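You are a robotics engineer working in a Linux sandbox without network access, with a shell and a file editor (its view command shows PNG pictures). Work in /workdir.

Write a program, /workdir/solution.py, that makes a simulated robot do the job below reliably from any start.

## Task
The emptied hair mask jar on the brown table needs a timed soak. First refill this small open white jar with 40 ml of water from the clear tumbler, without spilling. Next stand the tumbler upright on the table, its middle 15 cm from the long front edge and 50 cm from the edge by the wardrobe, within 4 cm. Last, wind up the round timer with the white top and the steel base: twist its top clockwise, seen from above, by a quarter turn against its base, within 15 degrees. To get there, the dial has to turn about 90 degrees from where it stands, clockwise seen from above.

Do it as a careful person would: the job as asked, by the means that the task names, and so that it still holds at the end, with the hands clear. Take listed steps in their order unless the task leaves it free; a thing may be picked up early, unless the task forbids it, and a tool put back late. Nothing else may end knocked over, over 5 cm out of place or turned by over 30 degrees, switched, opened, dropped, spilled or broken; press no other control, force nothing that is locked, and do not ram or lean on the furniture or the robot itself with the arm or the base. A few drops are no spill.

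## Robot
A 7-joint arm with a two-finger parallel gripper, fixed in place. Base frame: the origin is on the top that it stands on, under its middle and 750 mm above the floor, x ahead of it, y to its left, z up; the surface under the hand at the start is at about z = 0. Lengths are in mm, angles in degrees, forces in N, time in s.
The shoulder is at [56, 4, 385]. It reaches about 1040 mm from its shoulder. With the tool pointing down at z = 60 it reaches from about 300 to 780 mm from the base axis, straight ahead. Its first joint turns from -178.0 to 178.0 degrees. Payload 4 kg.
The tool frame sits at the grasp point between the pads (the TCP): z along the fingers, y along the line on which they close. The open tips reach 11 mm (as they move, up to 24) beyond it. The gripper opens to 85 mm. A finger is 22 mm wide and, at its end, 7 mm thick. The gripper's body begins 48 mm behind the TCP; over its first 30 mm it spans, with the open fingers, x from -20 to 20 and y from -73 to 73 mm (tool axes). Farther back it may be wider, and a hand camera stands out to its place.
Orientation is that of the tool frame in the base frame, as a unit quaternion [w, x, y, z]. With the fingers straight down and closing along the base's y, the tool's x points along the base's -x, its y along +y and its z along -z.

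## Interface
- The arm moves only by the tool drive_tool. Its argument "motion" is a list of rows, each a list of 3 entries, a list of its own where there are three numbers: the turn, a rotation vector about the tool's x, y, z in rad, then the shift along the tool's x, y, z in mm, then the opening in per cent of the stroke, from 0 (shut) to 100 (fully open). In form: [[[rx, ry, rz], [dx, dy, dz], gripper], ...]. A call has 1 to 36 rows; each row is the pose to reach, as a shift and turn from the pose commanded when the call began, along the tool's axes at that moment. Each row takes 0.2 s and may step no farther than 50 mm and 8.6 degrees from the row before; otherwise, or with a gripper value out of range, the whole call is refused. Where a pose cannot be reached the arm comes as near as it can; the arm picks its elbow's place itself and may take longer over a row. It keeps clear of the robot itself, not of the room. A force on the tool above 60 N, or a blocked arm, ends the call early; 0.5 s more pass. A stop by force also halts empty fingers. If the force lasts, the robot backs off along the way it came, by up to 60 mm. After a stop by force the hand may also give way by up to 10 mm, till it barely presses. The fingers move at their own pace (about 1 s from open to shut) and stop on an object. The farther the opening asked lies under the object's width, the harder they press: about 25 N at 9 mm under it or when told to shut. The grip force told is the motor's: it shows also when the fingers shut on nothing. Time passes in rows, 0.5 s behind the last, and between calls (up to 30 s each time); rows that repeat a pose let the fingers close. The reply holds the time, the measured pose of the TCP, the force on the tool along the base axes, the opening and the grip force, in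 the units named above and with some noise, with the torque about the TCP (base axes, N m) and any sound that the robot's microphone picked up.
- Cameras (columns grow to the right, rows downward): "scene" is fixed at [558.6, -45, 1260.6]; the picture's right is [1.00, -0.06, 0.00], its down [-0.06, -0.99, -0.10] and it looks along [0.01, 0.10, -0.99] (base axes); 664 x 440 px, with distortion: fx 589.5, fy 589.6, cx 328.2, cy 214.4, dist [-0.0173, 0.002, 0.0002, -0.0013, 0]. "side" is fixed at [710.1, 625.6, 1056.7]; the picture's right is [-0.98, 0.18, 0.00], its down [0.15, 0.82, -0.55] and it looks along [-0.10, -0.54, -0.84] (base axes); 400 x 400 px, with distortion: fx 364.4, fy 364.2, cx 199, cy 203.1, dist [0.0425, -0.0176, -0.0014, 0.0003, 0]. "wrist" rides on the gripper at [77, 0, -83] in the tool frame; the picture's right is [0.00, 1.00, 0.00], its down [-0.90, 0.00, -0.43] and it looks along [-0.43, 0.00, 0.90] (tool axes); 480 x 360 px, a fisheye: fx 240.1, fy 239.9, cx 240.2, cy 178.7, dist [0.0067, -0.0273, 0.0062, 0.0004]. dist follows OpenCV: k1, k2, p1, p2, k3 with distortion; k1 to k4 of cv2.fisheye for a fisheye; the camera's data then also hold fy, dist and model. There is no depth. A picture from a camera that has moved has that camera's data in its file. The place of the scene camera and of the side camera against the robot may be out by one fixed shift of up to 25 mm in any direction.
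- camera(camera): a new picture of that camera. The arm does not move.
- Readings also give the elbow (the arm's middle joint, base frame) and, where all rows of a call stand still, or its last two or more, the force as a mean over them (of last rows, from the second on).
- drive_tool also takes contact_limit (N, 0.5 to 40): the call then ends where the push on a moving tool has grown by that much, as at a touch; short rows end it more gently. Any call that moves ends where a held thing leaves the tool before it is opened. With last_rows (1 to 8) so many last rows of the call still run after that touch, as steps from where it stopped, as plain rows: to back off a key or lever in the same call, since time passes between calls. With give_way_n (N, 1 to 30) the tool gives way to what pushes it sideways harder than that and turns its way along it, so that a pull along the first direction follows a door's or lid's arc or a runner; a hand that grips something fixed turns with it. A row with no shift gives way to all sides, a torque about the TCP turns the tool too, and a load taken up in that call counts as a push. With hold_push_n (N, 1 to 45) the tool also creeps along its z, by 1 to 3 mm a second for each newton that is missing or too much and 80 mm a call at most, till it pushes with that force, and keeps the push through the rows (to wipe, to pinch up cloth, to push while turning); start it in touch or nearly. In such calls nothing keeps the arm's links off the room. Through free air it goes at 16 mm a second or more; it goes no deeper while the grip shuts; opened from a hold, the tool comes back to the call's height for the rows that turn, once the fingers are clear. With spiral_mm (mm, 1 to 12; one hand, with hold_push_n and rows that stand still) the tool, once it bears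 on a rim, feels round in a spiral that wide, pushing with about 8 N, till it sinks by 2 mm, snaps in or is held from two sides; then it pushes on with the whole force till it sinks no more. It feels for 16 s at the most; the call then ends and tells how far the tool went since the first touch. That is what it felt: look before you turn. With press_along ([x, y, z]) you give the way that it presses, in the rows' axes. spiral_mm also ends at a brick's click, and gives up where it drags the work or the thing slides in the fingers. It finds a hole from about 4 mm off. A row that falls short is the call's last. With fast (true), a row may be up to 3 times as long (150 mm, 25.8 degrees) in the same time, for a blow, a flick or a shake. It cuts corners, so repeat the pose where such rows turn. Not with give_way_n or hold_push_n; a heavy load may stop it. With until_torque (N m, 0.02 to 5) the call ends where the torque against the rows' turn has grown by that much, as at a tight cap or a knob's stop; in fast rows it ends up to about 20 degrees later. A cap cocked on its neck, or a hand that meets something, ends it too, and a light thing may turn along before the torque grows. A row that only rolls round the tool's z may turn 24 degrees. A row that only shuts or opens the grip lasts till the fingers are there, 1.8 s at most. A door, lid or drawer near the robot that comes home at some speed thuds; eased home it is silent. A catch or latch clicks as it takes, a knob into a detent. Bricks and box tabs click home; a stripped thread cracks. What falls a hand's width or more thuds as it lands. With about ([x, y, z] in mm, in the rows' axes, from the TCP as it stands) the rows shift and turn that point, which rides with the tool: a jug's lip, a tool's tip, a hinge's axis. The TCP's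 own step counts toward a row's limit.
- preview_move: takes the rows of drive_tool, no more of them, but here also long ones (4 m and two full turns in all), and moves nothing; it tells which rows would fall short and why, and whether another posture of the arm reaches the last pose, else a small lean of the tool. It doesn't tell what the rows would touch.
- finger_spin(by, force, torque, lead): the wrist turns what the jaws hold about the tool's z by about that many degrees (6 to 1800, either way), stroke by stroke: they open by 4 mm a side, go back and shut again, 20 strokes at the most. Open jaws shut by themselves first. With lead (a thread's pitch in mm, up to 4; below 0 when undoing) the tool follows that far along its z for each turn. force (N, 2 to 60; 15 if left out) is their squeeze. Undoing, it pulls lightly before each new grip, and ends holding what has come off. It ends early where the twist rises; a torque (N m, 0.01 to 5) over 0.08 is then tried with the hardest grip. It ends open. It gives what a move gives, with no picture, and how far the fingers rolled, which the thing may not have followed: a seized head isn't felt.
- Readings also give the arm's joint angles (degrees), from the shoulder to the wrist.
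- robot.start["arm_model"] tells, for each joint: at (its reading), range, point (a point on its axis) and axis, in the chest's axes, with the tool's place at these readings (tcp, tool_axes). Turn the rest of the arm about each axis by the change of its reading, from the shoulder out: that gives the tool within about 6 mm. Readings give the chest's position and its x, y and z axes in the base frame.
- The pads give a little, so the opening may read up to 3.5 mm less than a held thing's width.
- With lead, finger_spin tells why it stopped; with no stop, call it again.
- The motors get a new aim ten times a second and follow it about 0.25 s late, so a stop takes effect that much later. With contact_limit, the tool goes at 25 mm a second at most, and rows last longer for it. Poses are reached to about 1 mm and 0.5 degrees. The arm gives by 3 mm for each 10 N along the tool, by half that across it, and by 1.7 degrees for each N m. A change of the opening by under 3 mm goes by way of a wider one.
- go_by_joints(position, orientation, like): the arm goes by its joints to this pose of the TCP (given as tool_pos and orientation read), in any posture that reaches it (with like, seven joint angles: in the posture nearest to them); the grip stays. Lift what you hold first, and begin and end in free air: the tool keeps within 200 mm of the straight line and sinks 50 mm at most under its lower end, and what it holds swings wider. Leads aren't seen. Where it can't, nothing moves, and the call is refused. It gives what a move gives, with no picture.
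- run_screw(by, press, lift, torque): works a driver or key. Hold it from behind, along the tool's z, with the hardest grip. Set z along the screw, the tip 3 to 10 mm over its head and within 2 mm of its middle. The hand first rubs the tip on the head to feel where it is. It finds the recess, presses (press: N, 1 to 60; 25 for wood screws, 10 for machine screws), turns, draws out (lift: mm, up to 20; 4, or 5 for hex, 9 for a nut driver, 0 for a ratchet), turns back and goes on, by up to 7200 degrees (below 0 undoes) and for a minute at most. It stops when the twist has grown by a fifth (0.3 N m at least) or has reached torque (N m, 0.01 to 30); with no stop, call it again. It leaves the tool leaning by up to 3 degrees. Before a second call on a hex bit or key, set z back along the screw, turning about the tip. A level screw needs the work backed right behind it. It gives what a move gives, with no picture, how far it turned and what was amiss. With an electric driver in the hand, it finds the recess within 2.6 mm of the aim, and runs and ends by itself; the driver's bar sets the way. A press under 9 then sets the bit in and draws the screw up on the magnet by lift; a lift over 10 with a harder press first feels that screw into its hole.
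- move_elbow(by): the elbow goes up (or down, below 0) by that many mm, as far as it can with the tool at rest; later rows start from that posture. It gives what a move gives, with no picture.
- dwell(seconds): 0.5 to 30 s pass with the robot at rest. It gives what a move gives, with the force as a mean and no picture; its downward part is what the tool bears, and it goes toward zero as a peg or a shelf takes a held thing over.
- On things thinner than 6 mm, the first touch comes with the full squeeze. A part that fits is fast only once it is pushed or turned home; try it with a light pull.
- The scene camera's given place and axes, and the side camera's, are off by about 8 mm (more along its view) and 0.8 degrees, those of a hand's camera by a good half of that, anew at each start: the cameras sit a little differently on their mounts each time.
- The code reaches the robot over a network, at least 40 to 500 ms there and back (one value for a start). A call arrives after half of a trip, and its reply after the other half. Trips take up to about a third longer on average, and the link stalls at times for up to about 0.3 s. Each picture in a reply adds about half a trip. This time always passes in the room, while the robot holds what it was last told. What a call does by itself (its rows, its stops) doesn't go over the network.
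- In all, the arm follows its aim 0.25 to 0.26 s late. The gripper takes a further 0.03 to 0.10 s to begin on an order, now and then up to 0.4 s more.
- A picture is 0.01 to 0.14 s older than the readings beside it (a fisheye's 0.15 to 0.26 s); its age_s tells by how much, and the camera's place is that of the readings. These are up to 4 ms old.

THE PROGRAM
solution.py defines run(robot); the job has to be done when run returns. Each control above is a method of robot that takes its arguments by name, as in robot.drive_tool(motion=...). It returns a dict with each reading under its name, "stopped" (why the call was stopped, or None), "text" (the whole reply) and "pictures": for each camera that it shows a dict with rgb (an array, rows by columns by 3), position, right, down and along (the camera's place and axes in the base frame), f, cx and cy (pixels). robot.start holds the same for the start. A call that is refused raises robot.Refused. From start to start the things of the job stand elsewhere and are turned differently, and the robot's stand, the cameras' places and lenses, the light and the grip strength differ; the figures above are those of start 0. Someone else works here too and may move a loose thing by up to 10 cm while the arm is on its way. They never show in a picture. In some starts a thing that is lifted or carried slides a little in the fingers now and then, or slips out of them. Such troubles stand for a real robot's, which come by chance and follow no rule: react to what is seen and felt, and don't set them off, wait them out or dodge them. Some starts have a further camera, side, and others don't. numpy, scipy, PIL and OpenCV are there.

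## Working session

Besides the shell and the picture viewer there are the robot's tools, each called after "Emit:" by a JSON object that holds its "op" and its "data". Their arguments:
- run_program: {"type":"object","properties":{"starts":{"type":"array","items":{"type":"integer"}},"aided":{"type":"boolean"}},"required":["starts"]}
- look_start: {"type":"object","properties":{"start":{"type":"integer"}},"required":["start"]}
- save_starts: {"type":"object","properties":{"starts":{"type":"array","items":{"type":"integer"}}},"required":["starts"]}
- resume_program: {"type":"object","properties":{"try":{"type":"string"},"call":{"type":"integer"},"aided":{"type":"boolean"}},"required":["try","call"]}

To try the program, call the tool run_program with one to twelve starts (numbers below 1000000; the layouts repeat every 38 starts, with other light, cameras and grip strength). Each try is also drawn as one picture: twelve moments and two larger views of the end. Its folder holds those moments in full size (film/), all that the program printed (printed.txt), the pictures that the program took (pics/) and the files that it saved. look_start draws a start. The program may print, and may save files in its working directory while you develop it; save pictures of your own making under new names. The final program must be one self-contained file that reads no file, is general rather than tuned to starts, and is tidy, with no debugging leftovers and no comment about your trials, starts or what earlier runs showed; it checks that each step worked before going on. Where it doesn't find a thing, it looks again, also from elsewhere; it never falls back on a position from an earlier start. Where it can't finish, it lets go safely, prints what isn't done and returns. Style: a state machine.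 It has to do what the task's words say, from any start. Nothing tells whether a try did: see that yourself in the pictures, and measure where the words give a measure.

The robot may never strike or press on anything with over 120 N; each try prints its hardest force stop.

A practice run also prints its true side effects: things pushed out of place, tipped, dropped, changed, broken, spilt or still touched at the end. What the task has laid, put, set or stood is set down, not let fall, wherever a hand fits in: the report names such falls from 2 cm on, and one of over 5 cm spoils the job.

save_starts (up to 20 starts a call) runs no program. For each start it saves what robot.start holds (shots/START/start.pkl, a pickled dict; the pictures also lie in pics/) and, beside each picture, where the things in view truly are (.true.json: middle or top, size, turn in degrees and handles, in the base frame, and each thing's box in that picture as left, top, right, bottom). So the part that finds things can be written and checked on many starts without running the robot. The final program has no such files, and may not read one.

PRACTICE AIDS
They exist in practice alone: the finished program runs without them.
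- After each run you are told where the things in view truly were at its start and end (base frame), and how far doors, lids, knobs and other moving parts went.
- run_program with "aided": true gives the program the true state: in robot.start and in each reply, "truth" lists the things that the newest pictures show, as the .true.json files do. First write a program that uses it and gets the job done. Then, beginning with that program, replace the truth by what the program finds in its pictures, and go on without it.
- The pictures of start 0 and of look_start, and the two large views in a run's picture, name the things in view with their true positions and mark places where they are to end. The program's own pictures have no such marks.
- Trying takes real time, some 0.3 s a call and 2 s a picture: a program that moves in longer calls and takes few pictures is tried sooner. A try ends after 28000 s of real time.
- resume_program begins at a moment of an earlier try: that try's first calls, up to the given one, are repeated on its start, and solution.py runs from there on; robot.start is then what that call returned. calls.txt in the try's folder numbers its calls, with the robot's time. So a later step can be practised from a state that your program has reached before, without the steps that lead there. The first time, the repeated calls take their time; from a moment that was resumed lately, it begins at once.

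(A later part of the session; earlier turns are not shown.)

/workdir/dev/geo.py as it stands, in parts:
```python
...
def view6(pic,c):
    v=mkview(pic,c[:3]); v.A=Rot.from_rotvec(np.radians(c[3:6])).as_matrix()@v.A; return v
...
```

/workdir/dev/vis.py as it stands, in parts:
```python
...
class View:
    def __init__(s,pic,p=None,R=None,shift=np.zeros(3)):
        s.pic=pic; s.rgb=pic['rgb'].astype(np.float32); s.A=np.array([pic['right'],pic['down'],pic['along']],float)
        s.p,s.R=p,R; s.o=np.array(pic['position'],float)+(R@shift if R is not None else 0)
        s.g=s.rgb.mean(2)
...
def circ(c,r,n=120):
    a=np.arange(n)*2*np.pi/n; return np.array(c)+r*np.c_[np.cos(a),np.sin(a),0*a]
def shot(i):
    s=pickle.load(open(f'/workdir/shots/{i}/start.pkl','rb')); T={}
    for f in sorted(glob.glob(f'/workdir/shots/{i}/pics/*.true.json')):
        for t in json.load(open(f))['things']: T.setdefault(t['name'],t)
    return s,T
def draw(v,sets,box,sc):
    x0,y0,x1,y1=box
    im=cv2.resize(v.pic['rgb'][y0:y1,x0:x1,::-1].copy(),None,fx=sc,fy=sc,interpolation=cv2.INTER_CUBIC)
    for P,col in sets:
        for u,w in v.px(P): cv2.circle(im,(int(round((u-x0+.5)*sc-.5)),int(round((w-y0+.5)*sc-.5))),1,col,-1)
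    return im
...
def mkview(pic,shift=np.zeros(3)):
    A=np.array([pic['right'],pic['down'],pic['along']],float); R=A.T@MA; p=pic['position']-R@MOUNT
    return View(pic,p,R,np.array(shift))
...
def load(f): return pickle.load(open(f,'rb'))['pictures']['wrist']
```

```bash
cd /workdir/dev; python - <<'E'
from geo import *
s,T=shot(4); v=mkview(s['pictures']['wrist'],[-3.7,2.8,2.7])
def ray(v,uv):
    p=v.pic; K=np.array([[p['f'],0,p['cx']],[0,p['fy'],p['cy']],[0,0,1]])
    x=cv2.fisheye.undistortPoints(np.array([[uv]],float),K,np.array(p['dist']))[0,0]; return v.R.T@(v.A.T@np.r_[x,1]),v.R.T@(v.o-v.p)
def bp(uv,ax,val):
    d,o=ray(v,uv); return (o+d*(val-o[ax])/d[ax]).round(1).tolist()
px=lambda X,Y:((X-960+.5)/4-.5,(Y-680+.5)/4-.5+165)
segs=[((1062,1250,0,13.5),(1114,1134,0,13.5)),((1150,1104,0,13.5),(1186,1101,0,13.5)),((1220,1130,0,11),(1264,1128,0,11)),((1280,1108,0,19.5),(1320,1088,0,19.5)),((1345,1075,0,7),(1410,962,0,7)),((1470,920,0,11),(1486,890,0,11)),((1496,885,0,11),(1542,887,0,11)),((1552,902,0,9),(1573,1003,0,-9)),((1570,1032,0,-11),(1500,1215,0,-11)),((1468,1262,0,15),(1540,1408,0,15)),((1682,1355,2,-62),(1775,1363,2,-62))]
for a,b in segs: print((bp(px(*a[:2]),*a[2:]),bp(px(*b[:2]),*b[2:])),',')
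x=np.array([-1.65,4.93,2.68,-0.04,-0.16,-0.33]); ims=[]
C=[(circ([770,40,z],r,36),c) for z,r,c in((90.5,31.6,(0,255,0)),(108,31,(0,0,255)),(115,26,(255,0,0)))]
for f,box,sc in(('005_start0/p14_wristtimer',(205,95,333,223),5),('005_start0/p15_wristtg',(150,140,310,300),4),('004_start0/p01_wrist',(400,50,480,130),8)):
    ims.append(draw(view6(load(f'../runs/{f}.pkl'),x),C,box,sc))
cv2.imwrite('../pics/m.png',np.hstack(ims))
E
```

```text
([13.5, -70.1, -56.9], [13.5, -72.9, -42.3]) ,
([13.5, -71.0, -37.4], [13.5, -66.7, -35.7]) ,
([11.0, -63.0, -36.3], [11.0, -58.0, -34.7]) ,
([19.5, -49.4, -38.5], [19.5, -46.6, -35.4]) ,
([7.0, -56.1, -22.4], [7.0, -56.8, -3.1]) ,
([11.0, -49.0, 0.6], [11.0, -49.4, 6.8]) ,
([11.0, -48.5, 7.9], [11.0, -42.3, 8.0]) ,
([9.0, -41.4, 7.8], [-9.0, -43.1, 9.9]) ,
([-11.0, -42.9, 6.4], [-11.0, -42.7, -24.2]) ,
([15.0, -29.8, -46.5], [15.0, -21.3, -57.2]) ,
([35.7, -7.2, -62.0], [35.7, -3.2, -62.0]) ,
```

View /workdir/pics/m.png

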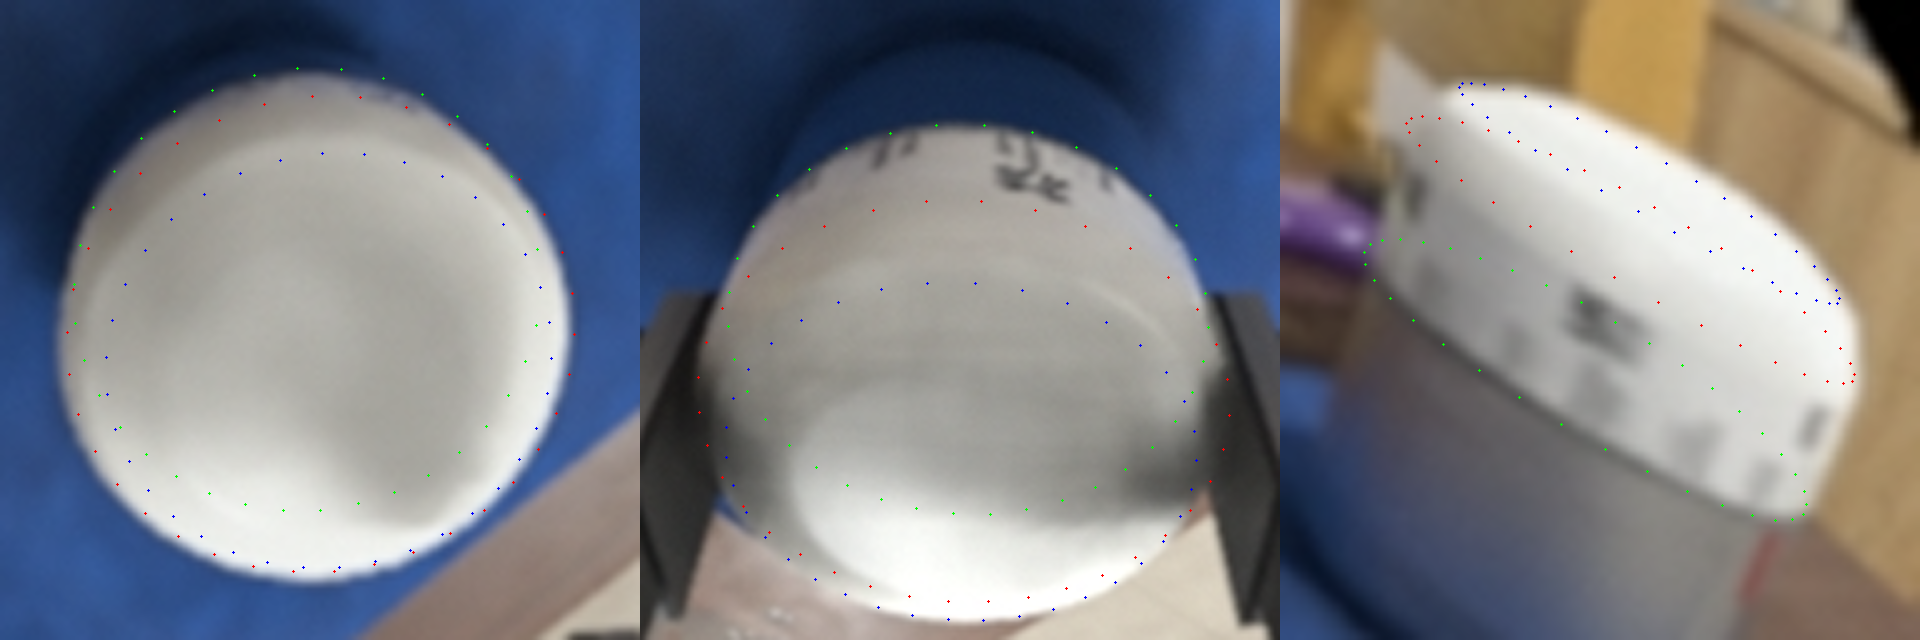

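```bash
cd /workdir/dev; cat > part1.py <<'E'
"""Refill the hair mask jar, stand the tumbler at its place and wind up the timer.

All things are found in pictures of the hand camera by fitting their outlines.
Lengths are in mm, angles in degrees, volumes in ml; the table top is z = 0.
"""
import itertools

import cv2
import numpy as np
from scipy.ndimage import gaussian_filter1d, map_coordinates
from scipy.spatial.transform import Rotation

# The job.
DOSE = 40.0
FROM_FRONT_EDGE, FROM_WARDROBE_EDGE = 150.0, 500.0
WIND = 90.0

# The things. A profile lists (height, radius) of circles that span a round body.
RIM_HEIGHT, RIM_RADIUS = 92.5, 38.9
BORE_AT_RIM, BORE_TAPER, BORE_FLOOR = 37.8, 0.055, 11.5
JAR_HEIGHT = 50.0
JAR_PROFILE = ((6.0, 29.5), (38.0, 31.7), (JAR_HEIGHT, 31.0))
DIAL_PROFILE = ((0.0, 31.0), (17.0, 30.8), (22.0, 29.0), (25.0, 25.0))
TIMER_BASE_HEIGHT, TIMER_BASE_RADIUS = 35.0, 30.5
TOWEL_HEIGHT = 60.0

# The hand, in the tool frame: the camera's mount, edges of one half of the open
# gripper as that camera sees them, and balls (x, y, z, radius) that cover the hand.
CAMERA_PLACE = np.array([76.9, 0.0, -83.6])
CAMERA_AXES = np.array([[0.0, 1.0, 0.0], [-0.9026, 0.0, -0.4305], [-0.4305, 0.0, 0.9026]])
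GRIPPER_EDGES = np.array([
    [[13.5, -70.1, -56.9], [13.5, -72.9, -42.3]],
    [[13.5, -71.0, -37.4], [13.5, -66.7, -35.7]],
    [[11.0, -63.0, -36.3], [11.0, -58.0, -34.7]],
    [[7.0, -56.1, -22.4], [7.0, -56.8, -3.1]],
    [[11.0, -49.0, 0.6], [11.0, -49.4, 6.8]],
    [[11.0, -48.5, 7.9], [11.0, -42.3, 8.0]],
    [[9.0, -41.4, 7.8], [-9.0, -43.1, 9.9]],
    [[-11.0, -42.9, 6.4], [-11.0, -42.7, -24.2]],
    [[15.0, -29.8, -46.5], [15.0, -21.3, -57.2]],
    [[8.5, -14.5, -48.0], [8.5, -7.6, -48.2]]])
HAND_BALLS = np.array([[0, 48, 0, 14], [0, -48, 0, 14], [0, 48, -18, 14], [0, -48, -18, 14],
                       [0, 55, -37, 21], [0, -55, -37, 21], [0, 50, -62, 22], [0, -50, -62, 22],
                       [0, 0, -90, 40], [0, 0, -135, 46], [0, 0, -190, 46]], float)
WRIST_BEHIND_TCP = 310.0
SHOULDER = np.array([60.0, 0.0, 385.0])
OPEN, SHUT = 100.0, 0.0
UP = np.array([0.0, 0.0, 1.0])


# ------------------------------------------------------------------------- geometry

def turn(axis, degrees):
    return Rotation.from_euler(axis, degrees, degrees=True).as_matrix()


def ahead(heading):
    return turn("z", heading)[:, 0]


def pointing(heading, pitch):
    """Tool axes with the fingers toward `heading`, `pitch` below level, the camera on top."""
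    return turn("z", heading) @ turn("y", 90 + pitch) @ turn("z", 180)


def at_height(place, z):
    return np.array([place[0], place[1], z], float)


def apart(a, b):
    return float(np.hypot(a[0] - b[0], a[1] - b[1]))


def spokes(count):
    angles = np.arange(count) * 2 * np.pi / count
    return np.column_stack([np.cos(angles), np.sin(angles), np.zeros(count)])


def grid(*axes):
    return np.stack(np.meshgrid(*axes, indexing="ij"), -1).reshape(-1, len(axes)).astype(float)


def climb(score, start, steps, halvings=5):
    """Pattern search for the nearest peak of `score`, which rates many guesses at once."""
    best = np.array(start, float)
    pattern = np.array(list(itertools.product(*[(0, -s, s) if s else (0,) for s in steps])), float)
    for _ in range(halvings):
        for _ in range(12):
            values = score(best + pattern)
            winner = int(np.argmax(values))
            best = best + pattern[winner]
            if winner == 0:
                break
        pattern /= 2
    return best, float(values[winner])


def search(score, guesses, steps, seeds=6):
    """The best peak of `score`, climbing from the best few guesses that lie apart."""
    best = (None, -1.0)
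    if len(guesses) == 0:
        return best
    values = np.concatenate([score(guesses[i:i + 2000]) for i in range(0, len(guesses), 2000)])
    reach = 4 * np.array(steps, float) + 1e-6
    for _ in range(seeds):
        seed = guesses[np.argmax(values)]
        values[(abs(guesses - seed) <= reach).all(1)] = -np.inf
        best = max(best, climb(score, seed, steps), key=lambda peak: peak[1])
    return best


# ---------------------------------------------------------------------------- water

def bore(height):
    return BORE_AT_RIM - BORE_TAPER * (RIM_HEIGHT - height)


def volume_up_to(level):
    heights = np.linspace(BORE_FLOOR, level, 50)
    return float(np.mean(np.pi * bore(heights) ** 2) * (level - BORE_FLOOR) / 1000)


def tilt_that_keeps(volume, head):
    """Tilt at which `volume` stands `head` over the tumbler's lip."""
    tilts = np.radians(np.arange(100.0, 5.0, -0.25))[:, None]
    heights = np.linspace(BORE_FLOOR, RIM_HEIGHT, 200)
    shore = BORE_AT_RIM - ((RIM_HEIGHT - heights) * np.cos(tilts) + head) / np.sin(tilts)
    cut = np.clip(shore / bore(heights), -1, 1)
    wet = bore(heights) ** 2 * (np.arccos(cut) - cut * np.sqrt(1 - cut ** 2))
    kept = wet.mean(1) * (RIM_HEIGHT - BORE_FLOOR) / 1000
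    return float(np.interp(volume, kept, np.degrees(tilts[:, 0])))


# --------------------------------------------------------------------------- seeing

class View:
    """A picture of the hand camera; `shift` corrects the camera's place in the tool frame."""

    def __init__(self, picture, shift=(0.0, 0.0, 0.0)):
        self.picture = picture
        self.axes = np.array([picture["right"], picture["down"], picture["along"]], float)
        self.tool_axes = self.axes.T @ CAMERA_AXES
        self.tool = np.array(picture["position"], float) - self.tool_axes @ CAMERA_PLACE
        self.eye = self.from_tool(CAMERA_PLACE + shift)
        rgb = cv2.GaussianBlur(np.asarray(picture["rgb"], np.float32), (0, 0), 0.7)
        self.red, self.green, self.blue = np.log(rgb + 12).transpose(2, 0, 1).copy()
        self.white = np.log(rgb.min(2) + 12)
        self.bright = np.log(rgb.max(2) + 12)

    def from_tool(self, points):
        return self.tool + points @ self.tool_axes.T

    def pixels(self, points):
        lens = self.picture
        local = (points - self.eye) @ self.axes.T
        aside = np.hypot(local[..., 0], local[..., 1]) + 1e-9
        angle = np.arctan2(aside, local[..., 2])
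        bent = angle * np.polyval([*lens["dist"][3::-1], 1.0], np.minimum(angle, 1.3) ** 2) / aside
        return np.stack([lens["f"] * bent * local[..., 0] + lens["cx"],
                         lens["fy"] * bent * local[..., 1] + lens["cy"]], -1)

    def shows(self, pixels):
        """Which pixels lie in the lens's circle and clear of the open gripper."""
        u, v = pixels[..., 0] - self.picture["cx"], pixels[..., 1] - self.picture["cy"]
        free = (v < 22) | ((abs(u) < 70) & (v < 130))
        return free & (np.hypot(u, v) < 250) & (abs(u) < 234) & (v > -174)

    @staticmethod
    def sample(image, pixels):
        return map_coordinates(image, [pixels[..., 1], pixels[..., 0]], order=1, mode="nearest")

    def loop(self, points):
        """Pixels of closed curves and their outward normals in the picture."""
        pixels = self.pixels(points)
        along = np.roll(pixels, -1, -2) - np.roll(pixels, 1, -2)
        normals = np.stack([along[..., 1], -along[..., 0]], -1)
        normals /= np.linalg.norm(normals, axis=-1, keepdims=True) + 1e-9
        outward = (pixels - pixels.mean(-2, keepdims=True)) * normals
        return pixels, normals * np.sign(outward.sum((-1, -2), keepdims=True))

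    def step(self, image, pixels, offsets):
        """By how much `image` rises across the pixels, in the direction of the offsets."""
        return self.sample(image, pixels + offsets) - self.sample(image, pixels - offsets)

    def edge(self, image, pixels, normals, scale):
        """Like `step`, from -1 to 1, with a sharp peak on the edge and a wide foot."""
        return sum(np.tanh(self.step(image, pixels, w * normals) / scale) for w in (1.0, 3.0)) / 2


def find_camera_shift(picture):
    """How far the camera sits off its given place, from the outline of the open gripper."""
    view = View(picture)
    edges = np.concatenate([GRIPPER_EDGES, GRIPPER_EDGES[:, ::-1] * [1, -1, 1]])
    points = np.linspace(edges[:, 0], edges[:, 1], 5, axis=1)
    along = np.diff(view.pixels(view.from_tool(edges)), axis=1)
    normals = along[..., ::-1] * [1, -1] / np.linalg.norm(along, axis=-1, keepdims=True)

    def score(shifts):
        pixels = view.pixels(view.from_tool(points - shifts[:, None, None]))
        return view.edge(view.bright, pixels, normals, 0.8).mean((1, 2))

    span = np.arange(-12, 12.1, 1.5)
    shift, quality = search(score, grid(span, span, span), (1, 1, 1), seeds=3)
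    return shift if quality > 0.35 else None


def find_edge(view, near, outward, stretch, offsets, slants):
    """The table edge that faces `outward`, as a point on it and its true outward heading.

    It is sought at `offsets` beyond `near`, over the `stretch` to the left of it.
    """
    def score(lines):
        facing = np.radians(outward + lines[:, 1])
        out = np.column_stack([np.cos(facing), np.sin(facing), 0 * facing])[:, None]
        points = near + lines[:, :1, None] * out + stretch[:, None] * np.cross(UP, out)
        pixels = view.pixels(points)
        normals = view.pixels(points + out) - pixels
        normals /= np.linalg.norm(normals, axis=-1, keepdims=True)
        lighter = (view.edge(view.white, pixels, normals, 0.4)
                   + np.tanh(view.step(view.white, pixels, 8 * normals) / 0.4)) / 2
        seen = view.shows(pixels)
        return (lighter * seen).sum(1) / np.maximum(seen.sum(1), len(stretch) / 2)

    (offset, slant), quality = search(score, grid(offsets, slants), (2, 0.5 * (len(slants) > 1)), 3)
    if quality < 0.35:
        return None
    return near + offset * ahead(outward + slant), outward + slant


def places_in_view(view, height, spacing, near=None, reach=140.0):
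    """Places at `height` that the picture shows: in the arm's working area, or around `near`."""
    low, high = ((250, -260), (920, 320)) if near is None else (near[:2] - reach, near[:2] + reach)
    places = grid(np.arange(low[0], high[0], spacing), np.arange(low[1], high[1], spacing), [height])
    return places[view.shows(view.pixels(places))]


def rim_score(view, points):
    """How well closed curves follow a thin line that differs in colour from both its sides."""
    pixels, normals = view.loop(points)
    width = np.clip(620 / np.linalg.norm(points - view.eye, axis=-1, keepdims=True), 3, 9)
    line = 0.0
    for image, weight in ((view.red, 1.0), (view.red - view.blue, 2.0)):
        middle = sum(view.sample(image, pixels + k * width * normals) for k in (-0.25, 0.25)) / 2
        line = line + weight * ((view.sample(image, pixels + width * normals) - middle)
                                * (view.sample(image, pixels - width * normals) - middle))
    strength = np.sqrt(np.maximum(line, 0))
    return (strength / (strength + 0.15)).mean(-1)


def water_score(view, points):
    """How well closed curves follow the shore of the grey water, seen against the brown table."""
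    pixels, normals = view.loop(points)
    return view.edge(view.red - view.blue, pixels, normals, 0.12).mean(-1)


def find_tumbler(view, near=None):
    """Where the tumbler stands upright on the table, by its rim."""
    around = spokes(48)

    def score(rims):
        inside = view.sample(view.white, view.pixels(rims[:, None] + 30 * around[::4]))
        outside = view.sample(view.white, view.pixels(rims[:, None] + 48 * around[::4]))
        opaque = np.maximum(abs(np.median(inside - outside, axis=1)) - 0.2, 0)
        return rim_score(view, rims[:, None] + RIM_RADIUS * around) - opaque / 2

    rim, quality = search(score, places_in_view(view, RIM_HEIGHT, 2.5, near), (1.5, 1.5, 0))
    return at_height(rim, 0) if quality > 0.33 else None


def white_body_score(view, feet, profile):
    """How well white round bodies that stand at `feet` fit the picture by their outline."""
    around = spokes(40)
    circles = np.array([radius * around + height * UP for height, radius in profile])
    points = feet[:, None, None] + circles
    rays = points - view.eye
    outmost = np.argmax((rays * around).sum(-1) / np.maximum(-rays[..., 2], 1), axis=1)
    outline = np.take_along_axis(points, outmost[:, None, :, None], 1)[:, 0]
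    pixels, normals = view.loop(outline)
    return view.edge(view.white, pixels, -normals, 0.6).mean(-1)


def find_white_body(view, profile, heights, near, reach=140.0, away_from=None):
    top = profile[-1][0]
    tops = np.concatenate([places_in_view(view, z + top, 3.0, near, reach) for z in heights])
    if away_from is not None:
        tops = tops[np.linalg.norm(view.pixels(tops) - view.pixels(away_from), axis=1) > 25]
    ring = [view.sample(view.white, view.pixels(tops[:, None] + r * spokes(8))) for r in (25, 46)]
    feet = tops[(ring[0] - ring[1]).mean(1) > 0.2] - top * UP
    steps = (1.5, 1.5, 1.5 * (len(heights) > 1))
    foot, quality = search(lambda f: white_body_score(view, f, profile), feet, steps, seeds=4)
    return foot if quality > 0.45 else None


def find_jar(view, near=None):
    return find_white_body(view, JAR_PROFILE, [0.0], near)


def find_dial(view, jar, near=None):
    """The middle of the lower edge of the timer's white top, on the table or on the towel."""
    heights = TIMER_BASE_HEIGHT + np.arange(0.0, TOWEL_HEIGHT + 11, 14)
    return find_white_body(view, DIAL_PROFILE, heights, near, away_from=jar + JAR_HEIGHT * UP)


def find_towel(view):
    """Points on top of the blue towel."""
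    places = places_in_view(view, TOWEL_HEIGHT - 15, 12.0)
    blue = view.sample(view.blue - view.red, view.pixels(places)) > 0.5
    return places[blue] + 15 * UP
E
cat > tv.py <<'E'
import sys,time,importlib
from vis import shot,load
import part1 as S, numpy as np
np.set_printoptions(precision=1,suppress=True,linewidth=200)
_s=S.search; Q=[]
def search(*a,**k):
    r=_s(*a,**k); Q.append(r[1]); return r
S.search=search
SH=[]
for i in range(40):
    s,T=shot(i); pic=s['pictures']['wrist']; t0=time.time(); sh=S.find_camera_shift(pic); out=f'{i} {sh} {Q[-1]:.2f}'
    if sh is None: print(out); continue
    SH.append(sh); v=S.View(pic,sh); j=np.r_[T['hair mask jar']['centre'][:2],0]
    for n,f,z,zt in(('tumbler',lambda:S.find_tumbler(v),0,92),('hair mask jar',lambda:S.find_jar(v),0,50),('dial',lambda:S.find_dial(v,j),91,116)):
        c=np.r_[T[n]['centre'][:2],z]; r=f(); vis=v.shows(v.pixels(np.r_[c[:2],zt]+35*S.spokes(12))).mean()
        out+=f' | {n[:4]} vis {vis:.1f} q {Q[-1]:.2f} {None if r is None else r-c}'
    print(out,round(time.time()-t0,1))
print(np.mean(SH,0),np.std(SH,0))
E
python tv.py
```

```text
0 [-1.4  4.8  2.8] 0.61 | tumb vis 1.0 q 0.31 None | hair vis 1.0 q 0.81 [270.3   2.5   0. ] | dial vis 1.0 q 0.86 [-19.   -4.6  17.2] 3.0
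1 [-2.9 -1.6 -1.3] 0.61 | tumb vis 1.0 q 0.51 [-1.8 -0.   0. ] | hair vis 0.0 q 0.42 None | dial vis 0.0 q 0.42 None 1.9
2 [-5.1 -0.4 -2.6] 0.63 | tumb vis 0.7 q 0.31 None | hair vis 0.4 q 0.70 [-3.9 -1.5  0. ] | dial vis 0.0 q 0.58 [-534.6   92.9  -40.7] 1.9
3 [-7.1  3.4  4.5] 0.62 | tumb vis 1.0 q 0.32 None | hair vis 1.0 q 0.71 [2.7 6.9 0. ] | dial vis 0.0 q 0.31 None 2.6
4 [-3.6  2.9  2.9] 0.69 | tumb vis 0.8 q 0.38 [ 0.4 -3.6  0. ] | hair vis 0.6 q 0.67 [ 3.9 -3.1  0. ] | dial vis 0.0 q 0.57 [-519.1   99.1  -53.3] 1.4
5 [ 4.1  5.1 -6.9] 0.65 | tumb vis 1.0 q 0.46 [ 0.2 -3.3  0. ] | hair vis 1.0 q 0.85 [309.7  88.7   0. ] | dial vis 1.0 q 0.89 [-12.4  -7.6  12.6] 2.6
6 [-6.9  0.5  7.1] 0.66 | tumb vis 0.4 q 0.36 [-7.8 -4.   0. ] | hair vis 0.0 q 0.22 None | dial vis 0.0 q 0.55 [-535.9  101.3  -56. ] 1.2
7 [ 1.1 -0.2 -6. ] 0.60 | tumb vis 0.4 q 0.40 [-2.   1.2  0. ] | hair vis 0.9 q 0.26 None | dial vis 0.0 q 0.31 None 1.2
8 [ 1.2 -3.1  4.4] 0.67 | tumb vis 0.9 q 0.36 [-4.4  3.8  0. ] | hair vis 1.0 q 0.68 [-1.9  4.2  0. ] | dial vis 0.0 q 0.57 [-531.7   98.4  -50.5] 1.1
9 [-4.3 -2.4  2. ] 0.57 | tumb vis 1.0 q 0.49 [ 2.1 -1.8  0. ] | hair vis 1.0 q 0.75 [339.8 -73.9   0. ] | dial vis 1.0 q 0.87 [-6.4  0.6 10.2] 1.8
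10 [ 2.3 -0.9  0.1] 0.67 | tumb vis 1.0 q 0.52 [-3.4 -3.9  0. ] | hair vis 1.0 q 0.76 [-3.8 -4.2  0. ] | dial vis 0.0 q 0.36 None 1.7
11 [-2.  -1.4  0.6] 0.68 | tumb vis 1.0 q 0.45 [-2.5  1.3  0. ] | hair vis 1.0 q 0.75 [-1.2  0.5  0. ] | dial vis 0.0 q 0.42 None 2.0
12 [4.2 2.4 6.8] 0.64 | tumb vis 0.9 q 0.27 None | hair vis 1.0 q 0.71 [-1.7 -4.4  0. ] | dial vis 0.3 q 0.61 [104.4  25.2 -78.4] 2.3
13 [-2.4  0.6  3.1] 0.62 | tumb vis 1.0 q 0.42 [ 0.1 -3.3  0. ] | hair vis 1.0 q 0.77 [279.9  50.5   0. ] | dial vis 1.0 q 0.87 [-12.9  -6.5  14.1] 2.1
14 [-1.6  3.1  3.3] 0.60 | tumb vis 1.0 q 0.49 [-2.1 -3.7  0. ] | hair vis 1.0 q 0.50 [-313.8  108.4    0. ] | dial vis 0.0 q 0.49 [-511.8  170.4  -23. ] 2.1
15 [-0.8 -1.   7.7] 0.71 | tumb vis 1.0 q 0.35 [ 1.6 -0.9  0. ] | hair vis 0.0 q 0.37 None | dial vis 0.0 q 0.32 None 0.9
16 [ 1.8 -3.  -1. ] 0.64 | tumb vis 1.0 q 0.37 [-2.  -0.7  0. ] | hair vis 0.4 q 0.74 [ 0.6 -0.7  0. ] | dial vis 0.0 q 0.35 None 1.9
17 [ 6.8  2.1 -2.8] 0.65 | tumb vis 1.0 q 0.41 [-5.   0.6  0. ] | hair vis 1.0 q 0.78 [272.2  42.6   0. ] | dial vis 0.8 q 0.84 [-15.7  -1.6   7.9] 3.3
18 [5.2 2.5 0. ] 0.66 | tumb vis 1.0 q 0.38 [-1.8 -6.8  0. ] | hair vis 1.0 q 0.74 [-1.1 -3.9  0. ] | dial vis 0.0 q 0.55 [-511.8   89.9  -36.5] 2.4
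19 [-1.4 -6.4 -0.3] 0.61 | tumb vis 1.0 q 0.36 [-0.9  2.9  0. ] | hair vis 0.9 q 0.47 [-271.  194.    0.] | dial vis 0.0 q 0.44 None 2.1
20 [ 3.5  1.4 -1.2] 0.64 | tumb vis 1.0 q 0.38 [-2.6 -3.   0. ] | hair vis 1.0 q 0.75 [-0.2 -2.6  0. ] | dial vis 0.0 q 0.61 [-519.1   84.7  -37. ] 2.5
21 [ 1.6  6.6 -4.6] 0.64 | tumb vis 0.6 q 0.40 [-0.3 -1.5  0. ] | hair vis 0.0 q 0.27 None | dial vis 0.0 q 0.56 [-527.4   94.2  -47.5] 1.9
22 [-0.6  3.5 -2.1] 0.57 | tumb vis 1.0 q 0.27 None | hair vis 1.0 q 0.74 [257.7 -24.2   0. ] | dial vis 1.0 q 0.85 [-10.8  -3.2  11.2] 2.7
23 [-3.6  1.4  0.9] 0.64 | tumb vis 1.0 q 0.49 [-2.2  1.3  0. ] | hair vis 1.0 q 0.71 [272. -91.   0.] | dial vis 0.5 q 0.76 [-8.   1.9  4.5] 2.6
24 [-0.1 -2.1 -0.7] 0.64 | tumb vis 1.0 q 0.37 [-1.7 -2.1  0. ] | hair vis 1.0 q 0.77 [253.5  17.3   0. ] | dial vis 1.0 q 0.87 [-10.4  -4.2   5.2] 2.5
25 [3.5 1.4 4.1] 0.62 | tumb vis 1.0 q 0.48 [0.  0.1 0. ] | hair vis 1.0 q 0.83 [273.8  35.7   0. ] | dial vis 1.0 q 0.88 [-11.8  -1.3  11.6] 3.0
26 [ 2.2  1.4 -3.8] 0.61 | tumb vis 1.0 q 0.45 [-1.   0.8  0. ] | hair vis 0.6 q 0.41 None | dial vis 0.2 q 0.45 [-510.2  158.4  -14. ] 2.9
27 [-4.3  0.4  8.8] 0.70 | tumb vis 1.0 q 0.47 [0.5 1.1 0. ] | hair vis 1.0 q 0.76 [280.3 109.1   0. ] | dial vis 1.0 q 0.87 [-6.8 -2.3  6.4] 2.6
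28 [ 3.4  4.6 -8.4] 0.70 | tumb vis 1.0 q 0.48 [-3.4  0.1  0. ] | hair vis 1.0 q 0.71 [-3.6  0.7  0. ] | dial vis 0.0 q 0.50 [-502.8   70.2   -1.1] 2.4
29 [-3.   3.3  3.2] 0.67 | tumb vis 1.0 q 0.55 [-0.1 -0.2  0. ] | hair vis 1.0 q 0.25 None | dial vis 0.0 q 0.26 None 2.3
30 [-3.4  0.4 -1. ] 0.63 | tumb vis 1.0 q 0.63 [-2.9  0.1  0. ] | hair vis 1.0 q 0.54 [-0.8 -2.8  0. ] | dial vis 0.2 q 0.38 None 2.4
31 [ 2.1 -3.2 -7. ] 0.61 | tumb vis 1.0 q 0.48 [-0.7  2.   0. ] | hair vis 1.0 q 0.74 [312.8  97.    0. ] | dial vis 1.0 q 0.85 [-11.8   0.1  10.4] 2.7
32 [ 1.6  1.9 -7.4] 0.56 | tumb vis 1.0 q 0.53 [-2.8  5.2  0. ] | hair vis 1.0 q 0.43 None | dial vis 0.0 q 0.41 None 2.7
33 [ 7.2 -1.4 -2.6] 0.61 | tumb vis 1.0 q 0.53 [3.  0.8 0. ] | hair vis 1.0 q 0.43 None | dial vis 0.0 q 0.47 [-508.3  155.6  -12. ] 2.2
34 [0.7 3.4 4.4] 0.65 | tumb vis 1.0 q 0.42 [ 0.3 -0.9  0. ] | hair vis 1.0 q 0.61 [ 1.  -2.2  0. ] | dial vis 0.0 q 0.32 None 1.6
35 [-3.1  1.1  3.3] 0.64 | tumb vis 1.0 q 0.53 [-1.9  0.2  0. ] | hair vis 0.6 q 0.39 None | dial vis 0.0 q 0.38 None 1.5
36 [ 3.2  1.9 -3.3] 0.67 | tumb vis 1.0 q 0.47 [-0.7  1.5  0. ] | hair vis 1.0 q 0.76 [0.6 1.2 0. ] | dial vis 0.0 q 0.50 [-506.5   94.2  -26.4] 1.5
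37 [ 1.3 -5.6  5.8] 0.67 | tumb vis 0.8 q 0.41 [ 0.4 -1.3  0. ] | hair vis 0.8 q 0.44 None | dial vis 0.0 q 0.41 None 1.2
38 [ 0.5 -5.6 -0.4] 0.68 | tumb vis 1.0 q 0.38 [-0.1 -2.   0. ] | hair vis 1.0 q 0.77 [262.4  -5.9   0. ] | dial vis 1.0 q 0.88 [-8.1 -0.5  5.2] 1.6
39 [-0.4 -5.6  0.5] 0.67 | tumb vis 0.8 q 0.39 [-0.9 -1.   0. ] | hair vis 0.0 q 0.43 None | dial vis 0.0 q 0.40 None 1.0
[-0.   0.4  0.3] [3.5 3.1 4.3]
```

```bash
cd /workdir/dev; python - <<'E'
from vis import shot,load
import part1 as S, numpy as np
np.set_printoptions(precision=2,suppress=True,linewidth=200)
def hollow(v,top):
    w=v.sample(v.white,v.pixels(top+np.concatenate([r*S.spokes(12) for r in (7,14,21)])))
    rim=v.sample(v.white,v.pixels(top+28*S.spokes(24)))
    return np.percentile(rim,75)-np.percentile(w,20)
for i in range(40):
    s,T=shot(i); pic=s['pictures']['wrist']; v=S.View(pic,S.find_camera_shift(pic)); out=f'{i}'
    for n,z in(('hair mask jar',50),('dial',116)):
        c=np.r_[T[n]['centre'][:2],z]
        out+=f' {n[:4]} {hollow(v,c):.2f}' if v.shows(v.pixels(c+35*S.spokes(12))).mean()>.7 else ' '*10
    c=np.r_[T['tumbler']['centre'][:2],92.5]
    P=S.places_in_view(v,92.5,2.5); a=S.spokes(48)
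    def parts(R):
        inside = v.sample(v.white, v.pixels(R[:, None] + 30 * a[::4])); outside = v.sample(v.white, v.pixels(R[:, None] + 48 * a[::4]))
        op=np.maximum(abs(np.median(inside - outside, axis=1)) - 0.2, 0)
        ch=v.red-v.blue
        grey=np.median(v.sample(ch,v.pixels(R[:,None]+50*a[::4])),1)-np.median(v.sample(ch,v.pixels(R[:,None]-[0,0,68]+18*a[::4])),1)
        w=np.median(v.sample(v.white,v.pixels(R[:,None]+50*a[::4])),1)-np.median(v.sample(v.white,v.pixels(R[:,None]-[0,0,68]+18*a[::4])),1)
        return np.c_[S.rim_score(v,R[:,None]+38.9*a),S.rim_score(v,R[:,None]+47*a),op,grey,w]
    X=parts(P); near=np.linalg.norm(P-c,axis=1)<9; far=np.linalg.norm(P-c,axis=1)>25
    sc=X[:,0]-X[:,1]/2-X[:,2]/2+np.clip(X[:,3],-.15,.15)
    if near.any(): out+=f' T {sc[near].max():.2f} {X[near][sc[near].argmax()]}  F {sc[far].max():.2f} {X[far][sc[far].argmax()]} {P[far][sc[far].argmax()][:2]}'
    print(out)
E
```

```text
0 hair 0.54 dial -0.05 T 0.41 [ 0.29  0.06  0.    0.23 -0.13]  F 0.31 [0.17 0.03 0.   0.15 0.06] [682.5  77.5]
1                     T 0.62 [ 0.5   0.04  0.    0.17 -0.48]  F 0.28 [ 0.16  0.07  0.    0.17 -0.13] [490.  20.]
2                     T 0.41 [ 0.31  0.1   0.    0.24 -0.2 ]  F 0.29 [ 0.17  0.06  0.    0.15 -0.04] [440. 100.]
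3 hair 0.38           T 0.38 [ 0.3   0.11  0.04  0.17 -0.31]  F 0.27 [ 0.13  0.02  0.    0.16 -0.26] [520.  70.]
4                     T 0.46 [ 0.37  0.12  0.    0.18 -0.24]  F 0.30 [ 0.17  0.04  0.    0.15 -0.06] [530.  60.]
5 hair 0.51 dial -0.04 T 0.53 [ 0.43  0.08  0.    0.23 -0.11]  F 0.34 [0.2  0.04 0.   0.16 0.2 ] [752.5 -17.5]
6                     T 0.45 [ 0.35  0.1   0.    0.21 -0.2 ]  F 0.27 [ 0.14  0.05  0.    0.2  -0.3 ] [442.5  -7.5]
7 hair 0.65          
8 hair 0.36           T 0.44 [ 0.34  0.1   0.    0.21 -0.22]  F 0.28 [ 0.15  0.05  0.    0.19 -0.22] [462.5 -10. ]
9 hair 0.50 dial -0.13 T 0.56 [ 0.47  0.07  0.    0.12 -0.03]  F 0.33 [ 0.2   0.03  0.    0.24 -0.59] [495. 110.]
10 hair 0.18           T 0.65 [ 0.52  0.05  0.    0.22 -0.2 ]  F 0.32 [ 0.22  0.11  0.    0.22 -0.21] [462.5  92.5]
11 hair 0.31           T 0.53 [ 0.42  0.06  0.    0.22 -0.3 ]  F 0.31 [ 0.19  0.07  0.    0.18 -0.16] [465.  127.5]
12 hair 0.23           T 0.32 [ 0.24  0.07  0.    0.12 -0.27]  F 0.30 [ 0.17  0.04  0.    0.25 -0.55] [480.  15.]
13 hair 0.51 dial -0.02 T 0.53 [ 0.41  0.06  0.    0.24 -0.16]  F 0.29 [0.15 0.01 0.   0.29 0.22] [740.  -52.5]
14 hair 0.66           T 0.58 [ 0.49  0.12  0.    0.2  -0.58]  F 0.27 [ 0.14  0.02  0.    0.36 -0.4 ] [910. 235.]
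15                     T 0.45 [ 0.34  0.08  0.    0.24 -0.22]  F 0.33 [0.25 0.11 0.   0.13 0.02] [442.5  47.5]
16                     T 0.46 [ 0.36  0.09  0.    0.23 -0.22]  F 0.27 [0.24 0.06 0.   0.06 0.02] [395.   72.5]
17 hair 0.85 dial 0.01 T 0.53 [ 0.39  0.03  0.    0.17 -0.06]  F 0.32 [ 0.17  0.01  0.    0.42 -0.09] [890. 280.]
18 hair 0.19           T 0.48 [ 0.36  0.07  0.    0.23 -0.23]  F 0.29 [ 0.17  0.07  0.    0.17 -0.1 ] [470.  107.5]
19 hair 0.40           T 0.47 [ 0.35  0.06  0.    0.25 -0.74]  F 0.24 [ 0.11  0.04  0.    0.15 -0.28] [467.5 100. ]
20 hair 0.30           T 0.48 [ 0.38  0.1   0.    0.24 -0.22]  F 0.29 [ 0.16  0.05  0.    0.17 -0.39] [487.5 -32.5]
21                     T 0.48 [ 0.36  0.06  0.    0.23 -0.19]  F 0.23 [ 0.09  0.01  0.    0.21 -0.72] [255.  182.5]
22 hair 0.28 dial -0.01 T 0.40 [ 0.26  0.02  0.    0.22 -0.15]  F 0.30 [0.17 0.03 0.   0.55 0.51] [762.5   7.5]
23 hair 0.85           T 0.54 [ 0.48  0.05  0.    0.08 -0.09]  F 0.30 [ 0.16  0.03  0.    0.25 -0.03] [735.  45.]
24 hair 0.48 dial -0.02 T 0.48 [ 0.34  0.02  0.    0.22 -0.19]  F 0.30 [0.17 0.03 0.   1.16 0.03] [792.5  65. ]
25 hair 0.70 dial -0.06 T 0.52 [ 0.41  0.09  0.    0.15 -0.01]  F 0.32 [ 0.23  0.05  0.    0.12 -0.09] [552.5 -32.5]
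26                     T 0.53 [ 0.43  0.07  0.    0.13 -0.41]  F 0.35 [0.21 0.01 0.   1.07 0.55] [812.5  47.5]
27 hair 1.04 dial -0.03 T 0.57 [ 0.43  0.02  0.    0.24 -0.17]  F 0.28 [0.15 0.04 0.   0.71 0.38] [760.  65.]
28 hair 0.28           T 0.54 [ 0.45  0.11  0.    0.17 -0.26]  F 0.31 [ 0.19  0.07  0.    0.15 -0.04] [527.5 -95. ]
29 hair 0.90           T 0.67 [ 0.55  0.03  0.    0.14 -0.04]  F 0.28 [0.14 0.02 0.   0.99 0.58] [810.   52.5]
30 hair 0.80           T 0.71 [ 0.58  0.04  0.    0.16 -0.06]  F 0.27 [0.13 0.03 0.   0.95 0.49] [812.5  47.5]
31 hair 1.20 dial -0.06 T 0.51 [ 0.38  0.03  0.    0.22 -0.08]  F 0.28 [0.15 0.04 0.   0.32 0.25] [760.  70.]
32 hair 0.74           T 0.49 [ 0.52  0.19  0.    0.07 -0.46]  F 0.26 [0.14 0.06 0.   0.34 0.13] [885. 255.]
33 hair 0.81           T 0.58 [ 0.5   0.12  0.    0.16 -0.09]  F 0.34 [0.19 0.   0.   1.02 0.47] [817.5  52.5]
34 hair 0.35           T 0.50 [ 0.39  0.09  0.    0.23 -0.16]  F 0.29 [ 0.14  0.01  0.    0.29 -0.68] [ 460. -115.]
35                     T 0.63 [ 0.52  0.06  0.    0.13 -0.38]  F 0.24 [ 0.12  0.05  0.    0.16 -0.17] [515.   57.5]
36 hair 0.35           T 0.57 [ 0.45  0.07  0.    0.22 -0.25]  F 0.32 [ 0.22  0.1   0.    0.15 -0.09] [460.   92.5]
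37 hair 0.40           T 0.46 [ 0.38  0.05  0.    0.1  -0.22]  F 0.25 [ 0.18  0.03  0.    0.08 -0.31] [427.5 107.5]
38 hair 0.70 dial -0.03 T 0.45 [ 0.32  0.04  0.    0.24 -0.16]  F 0.31 [ 0.17  0.03  0.    0.15 -0.23] [555.  55.]
39                     T 0.49 [ 0.38  0.08  0.    0.21 -0.59]  F 0.24 [ 0.13  0.07  0.    0.15 -0.28] [452.5  47.5]
```

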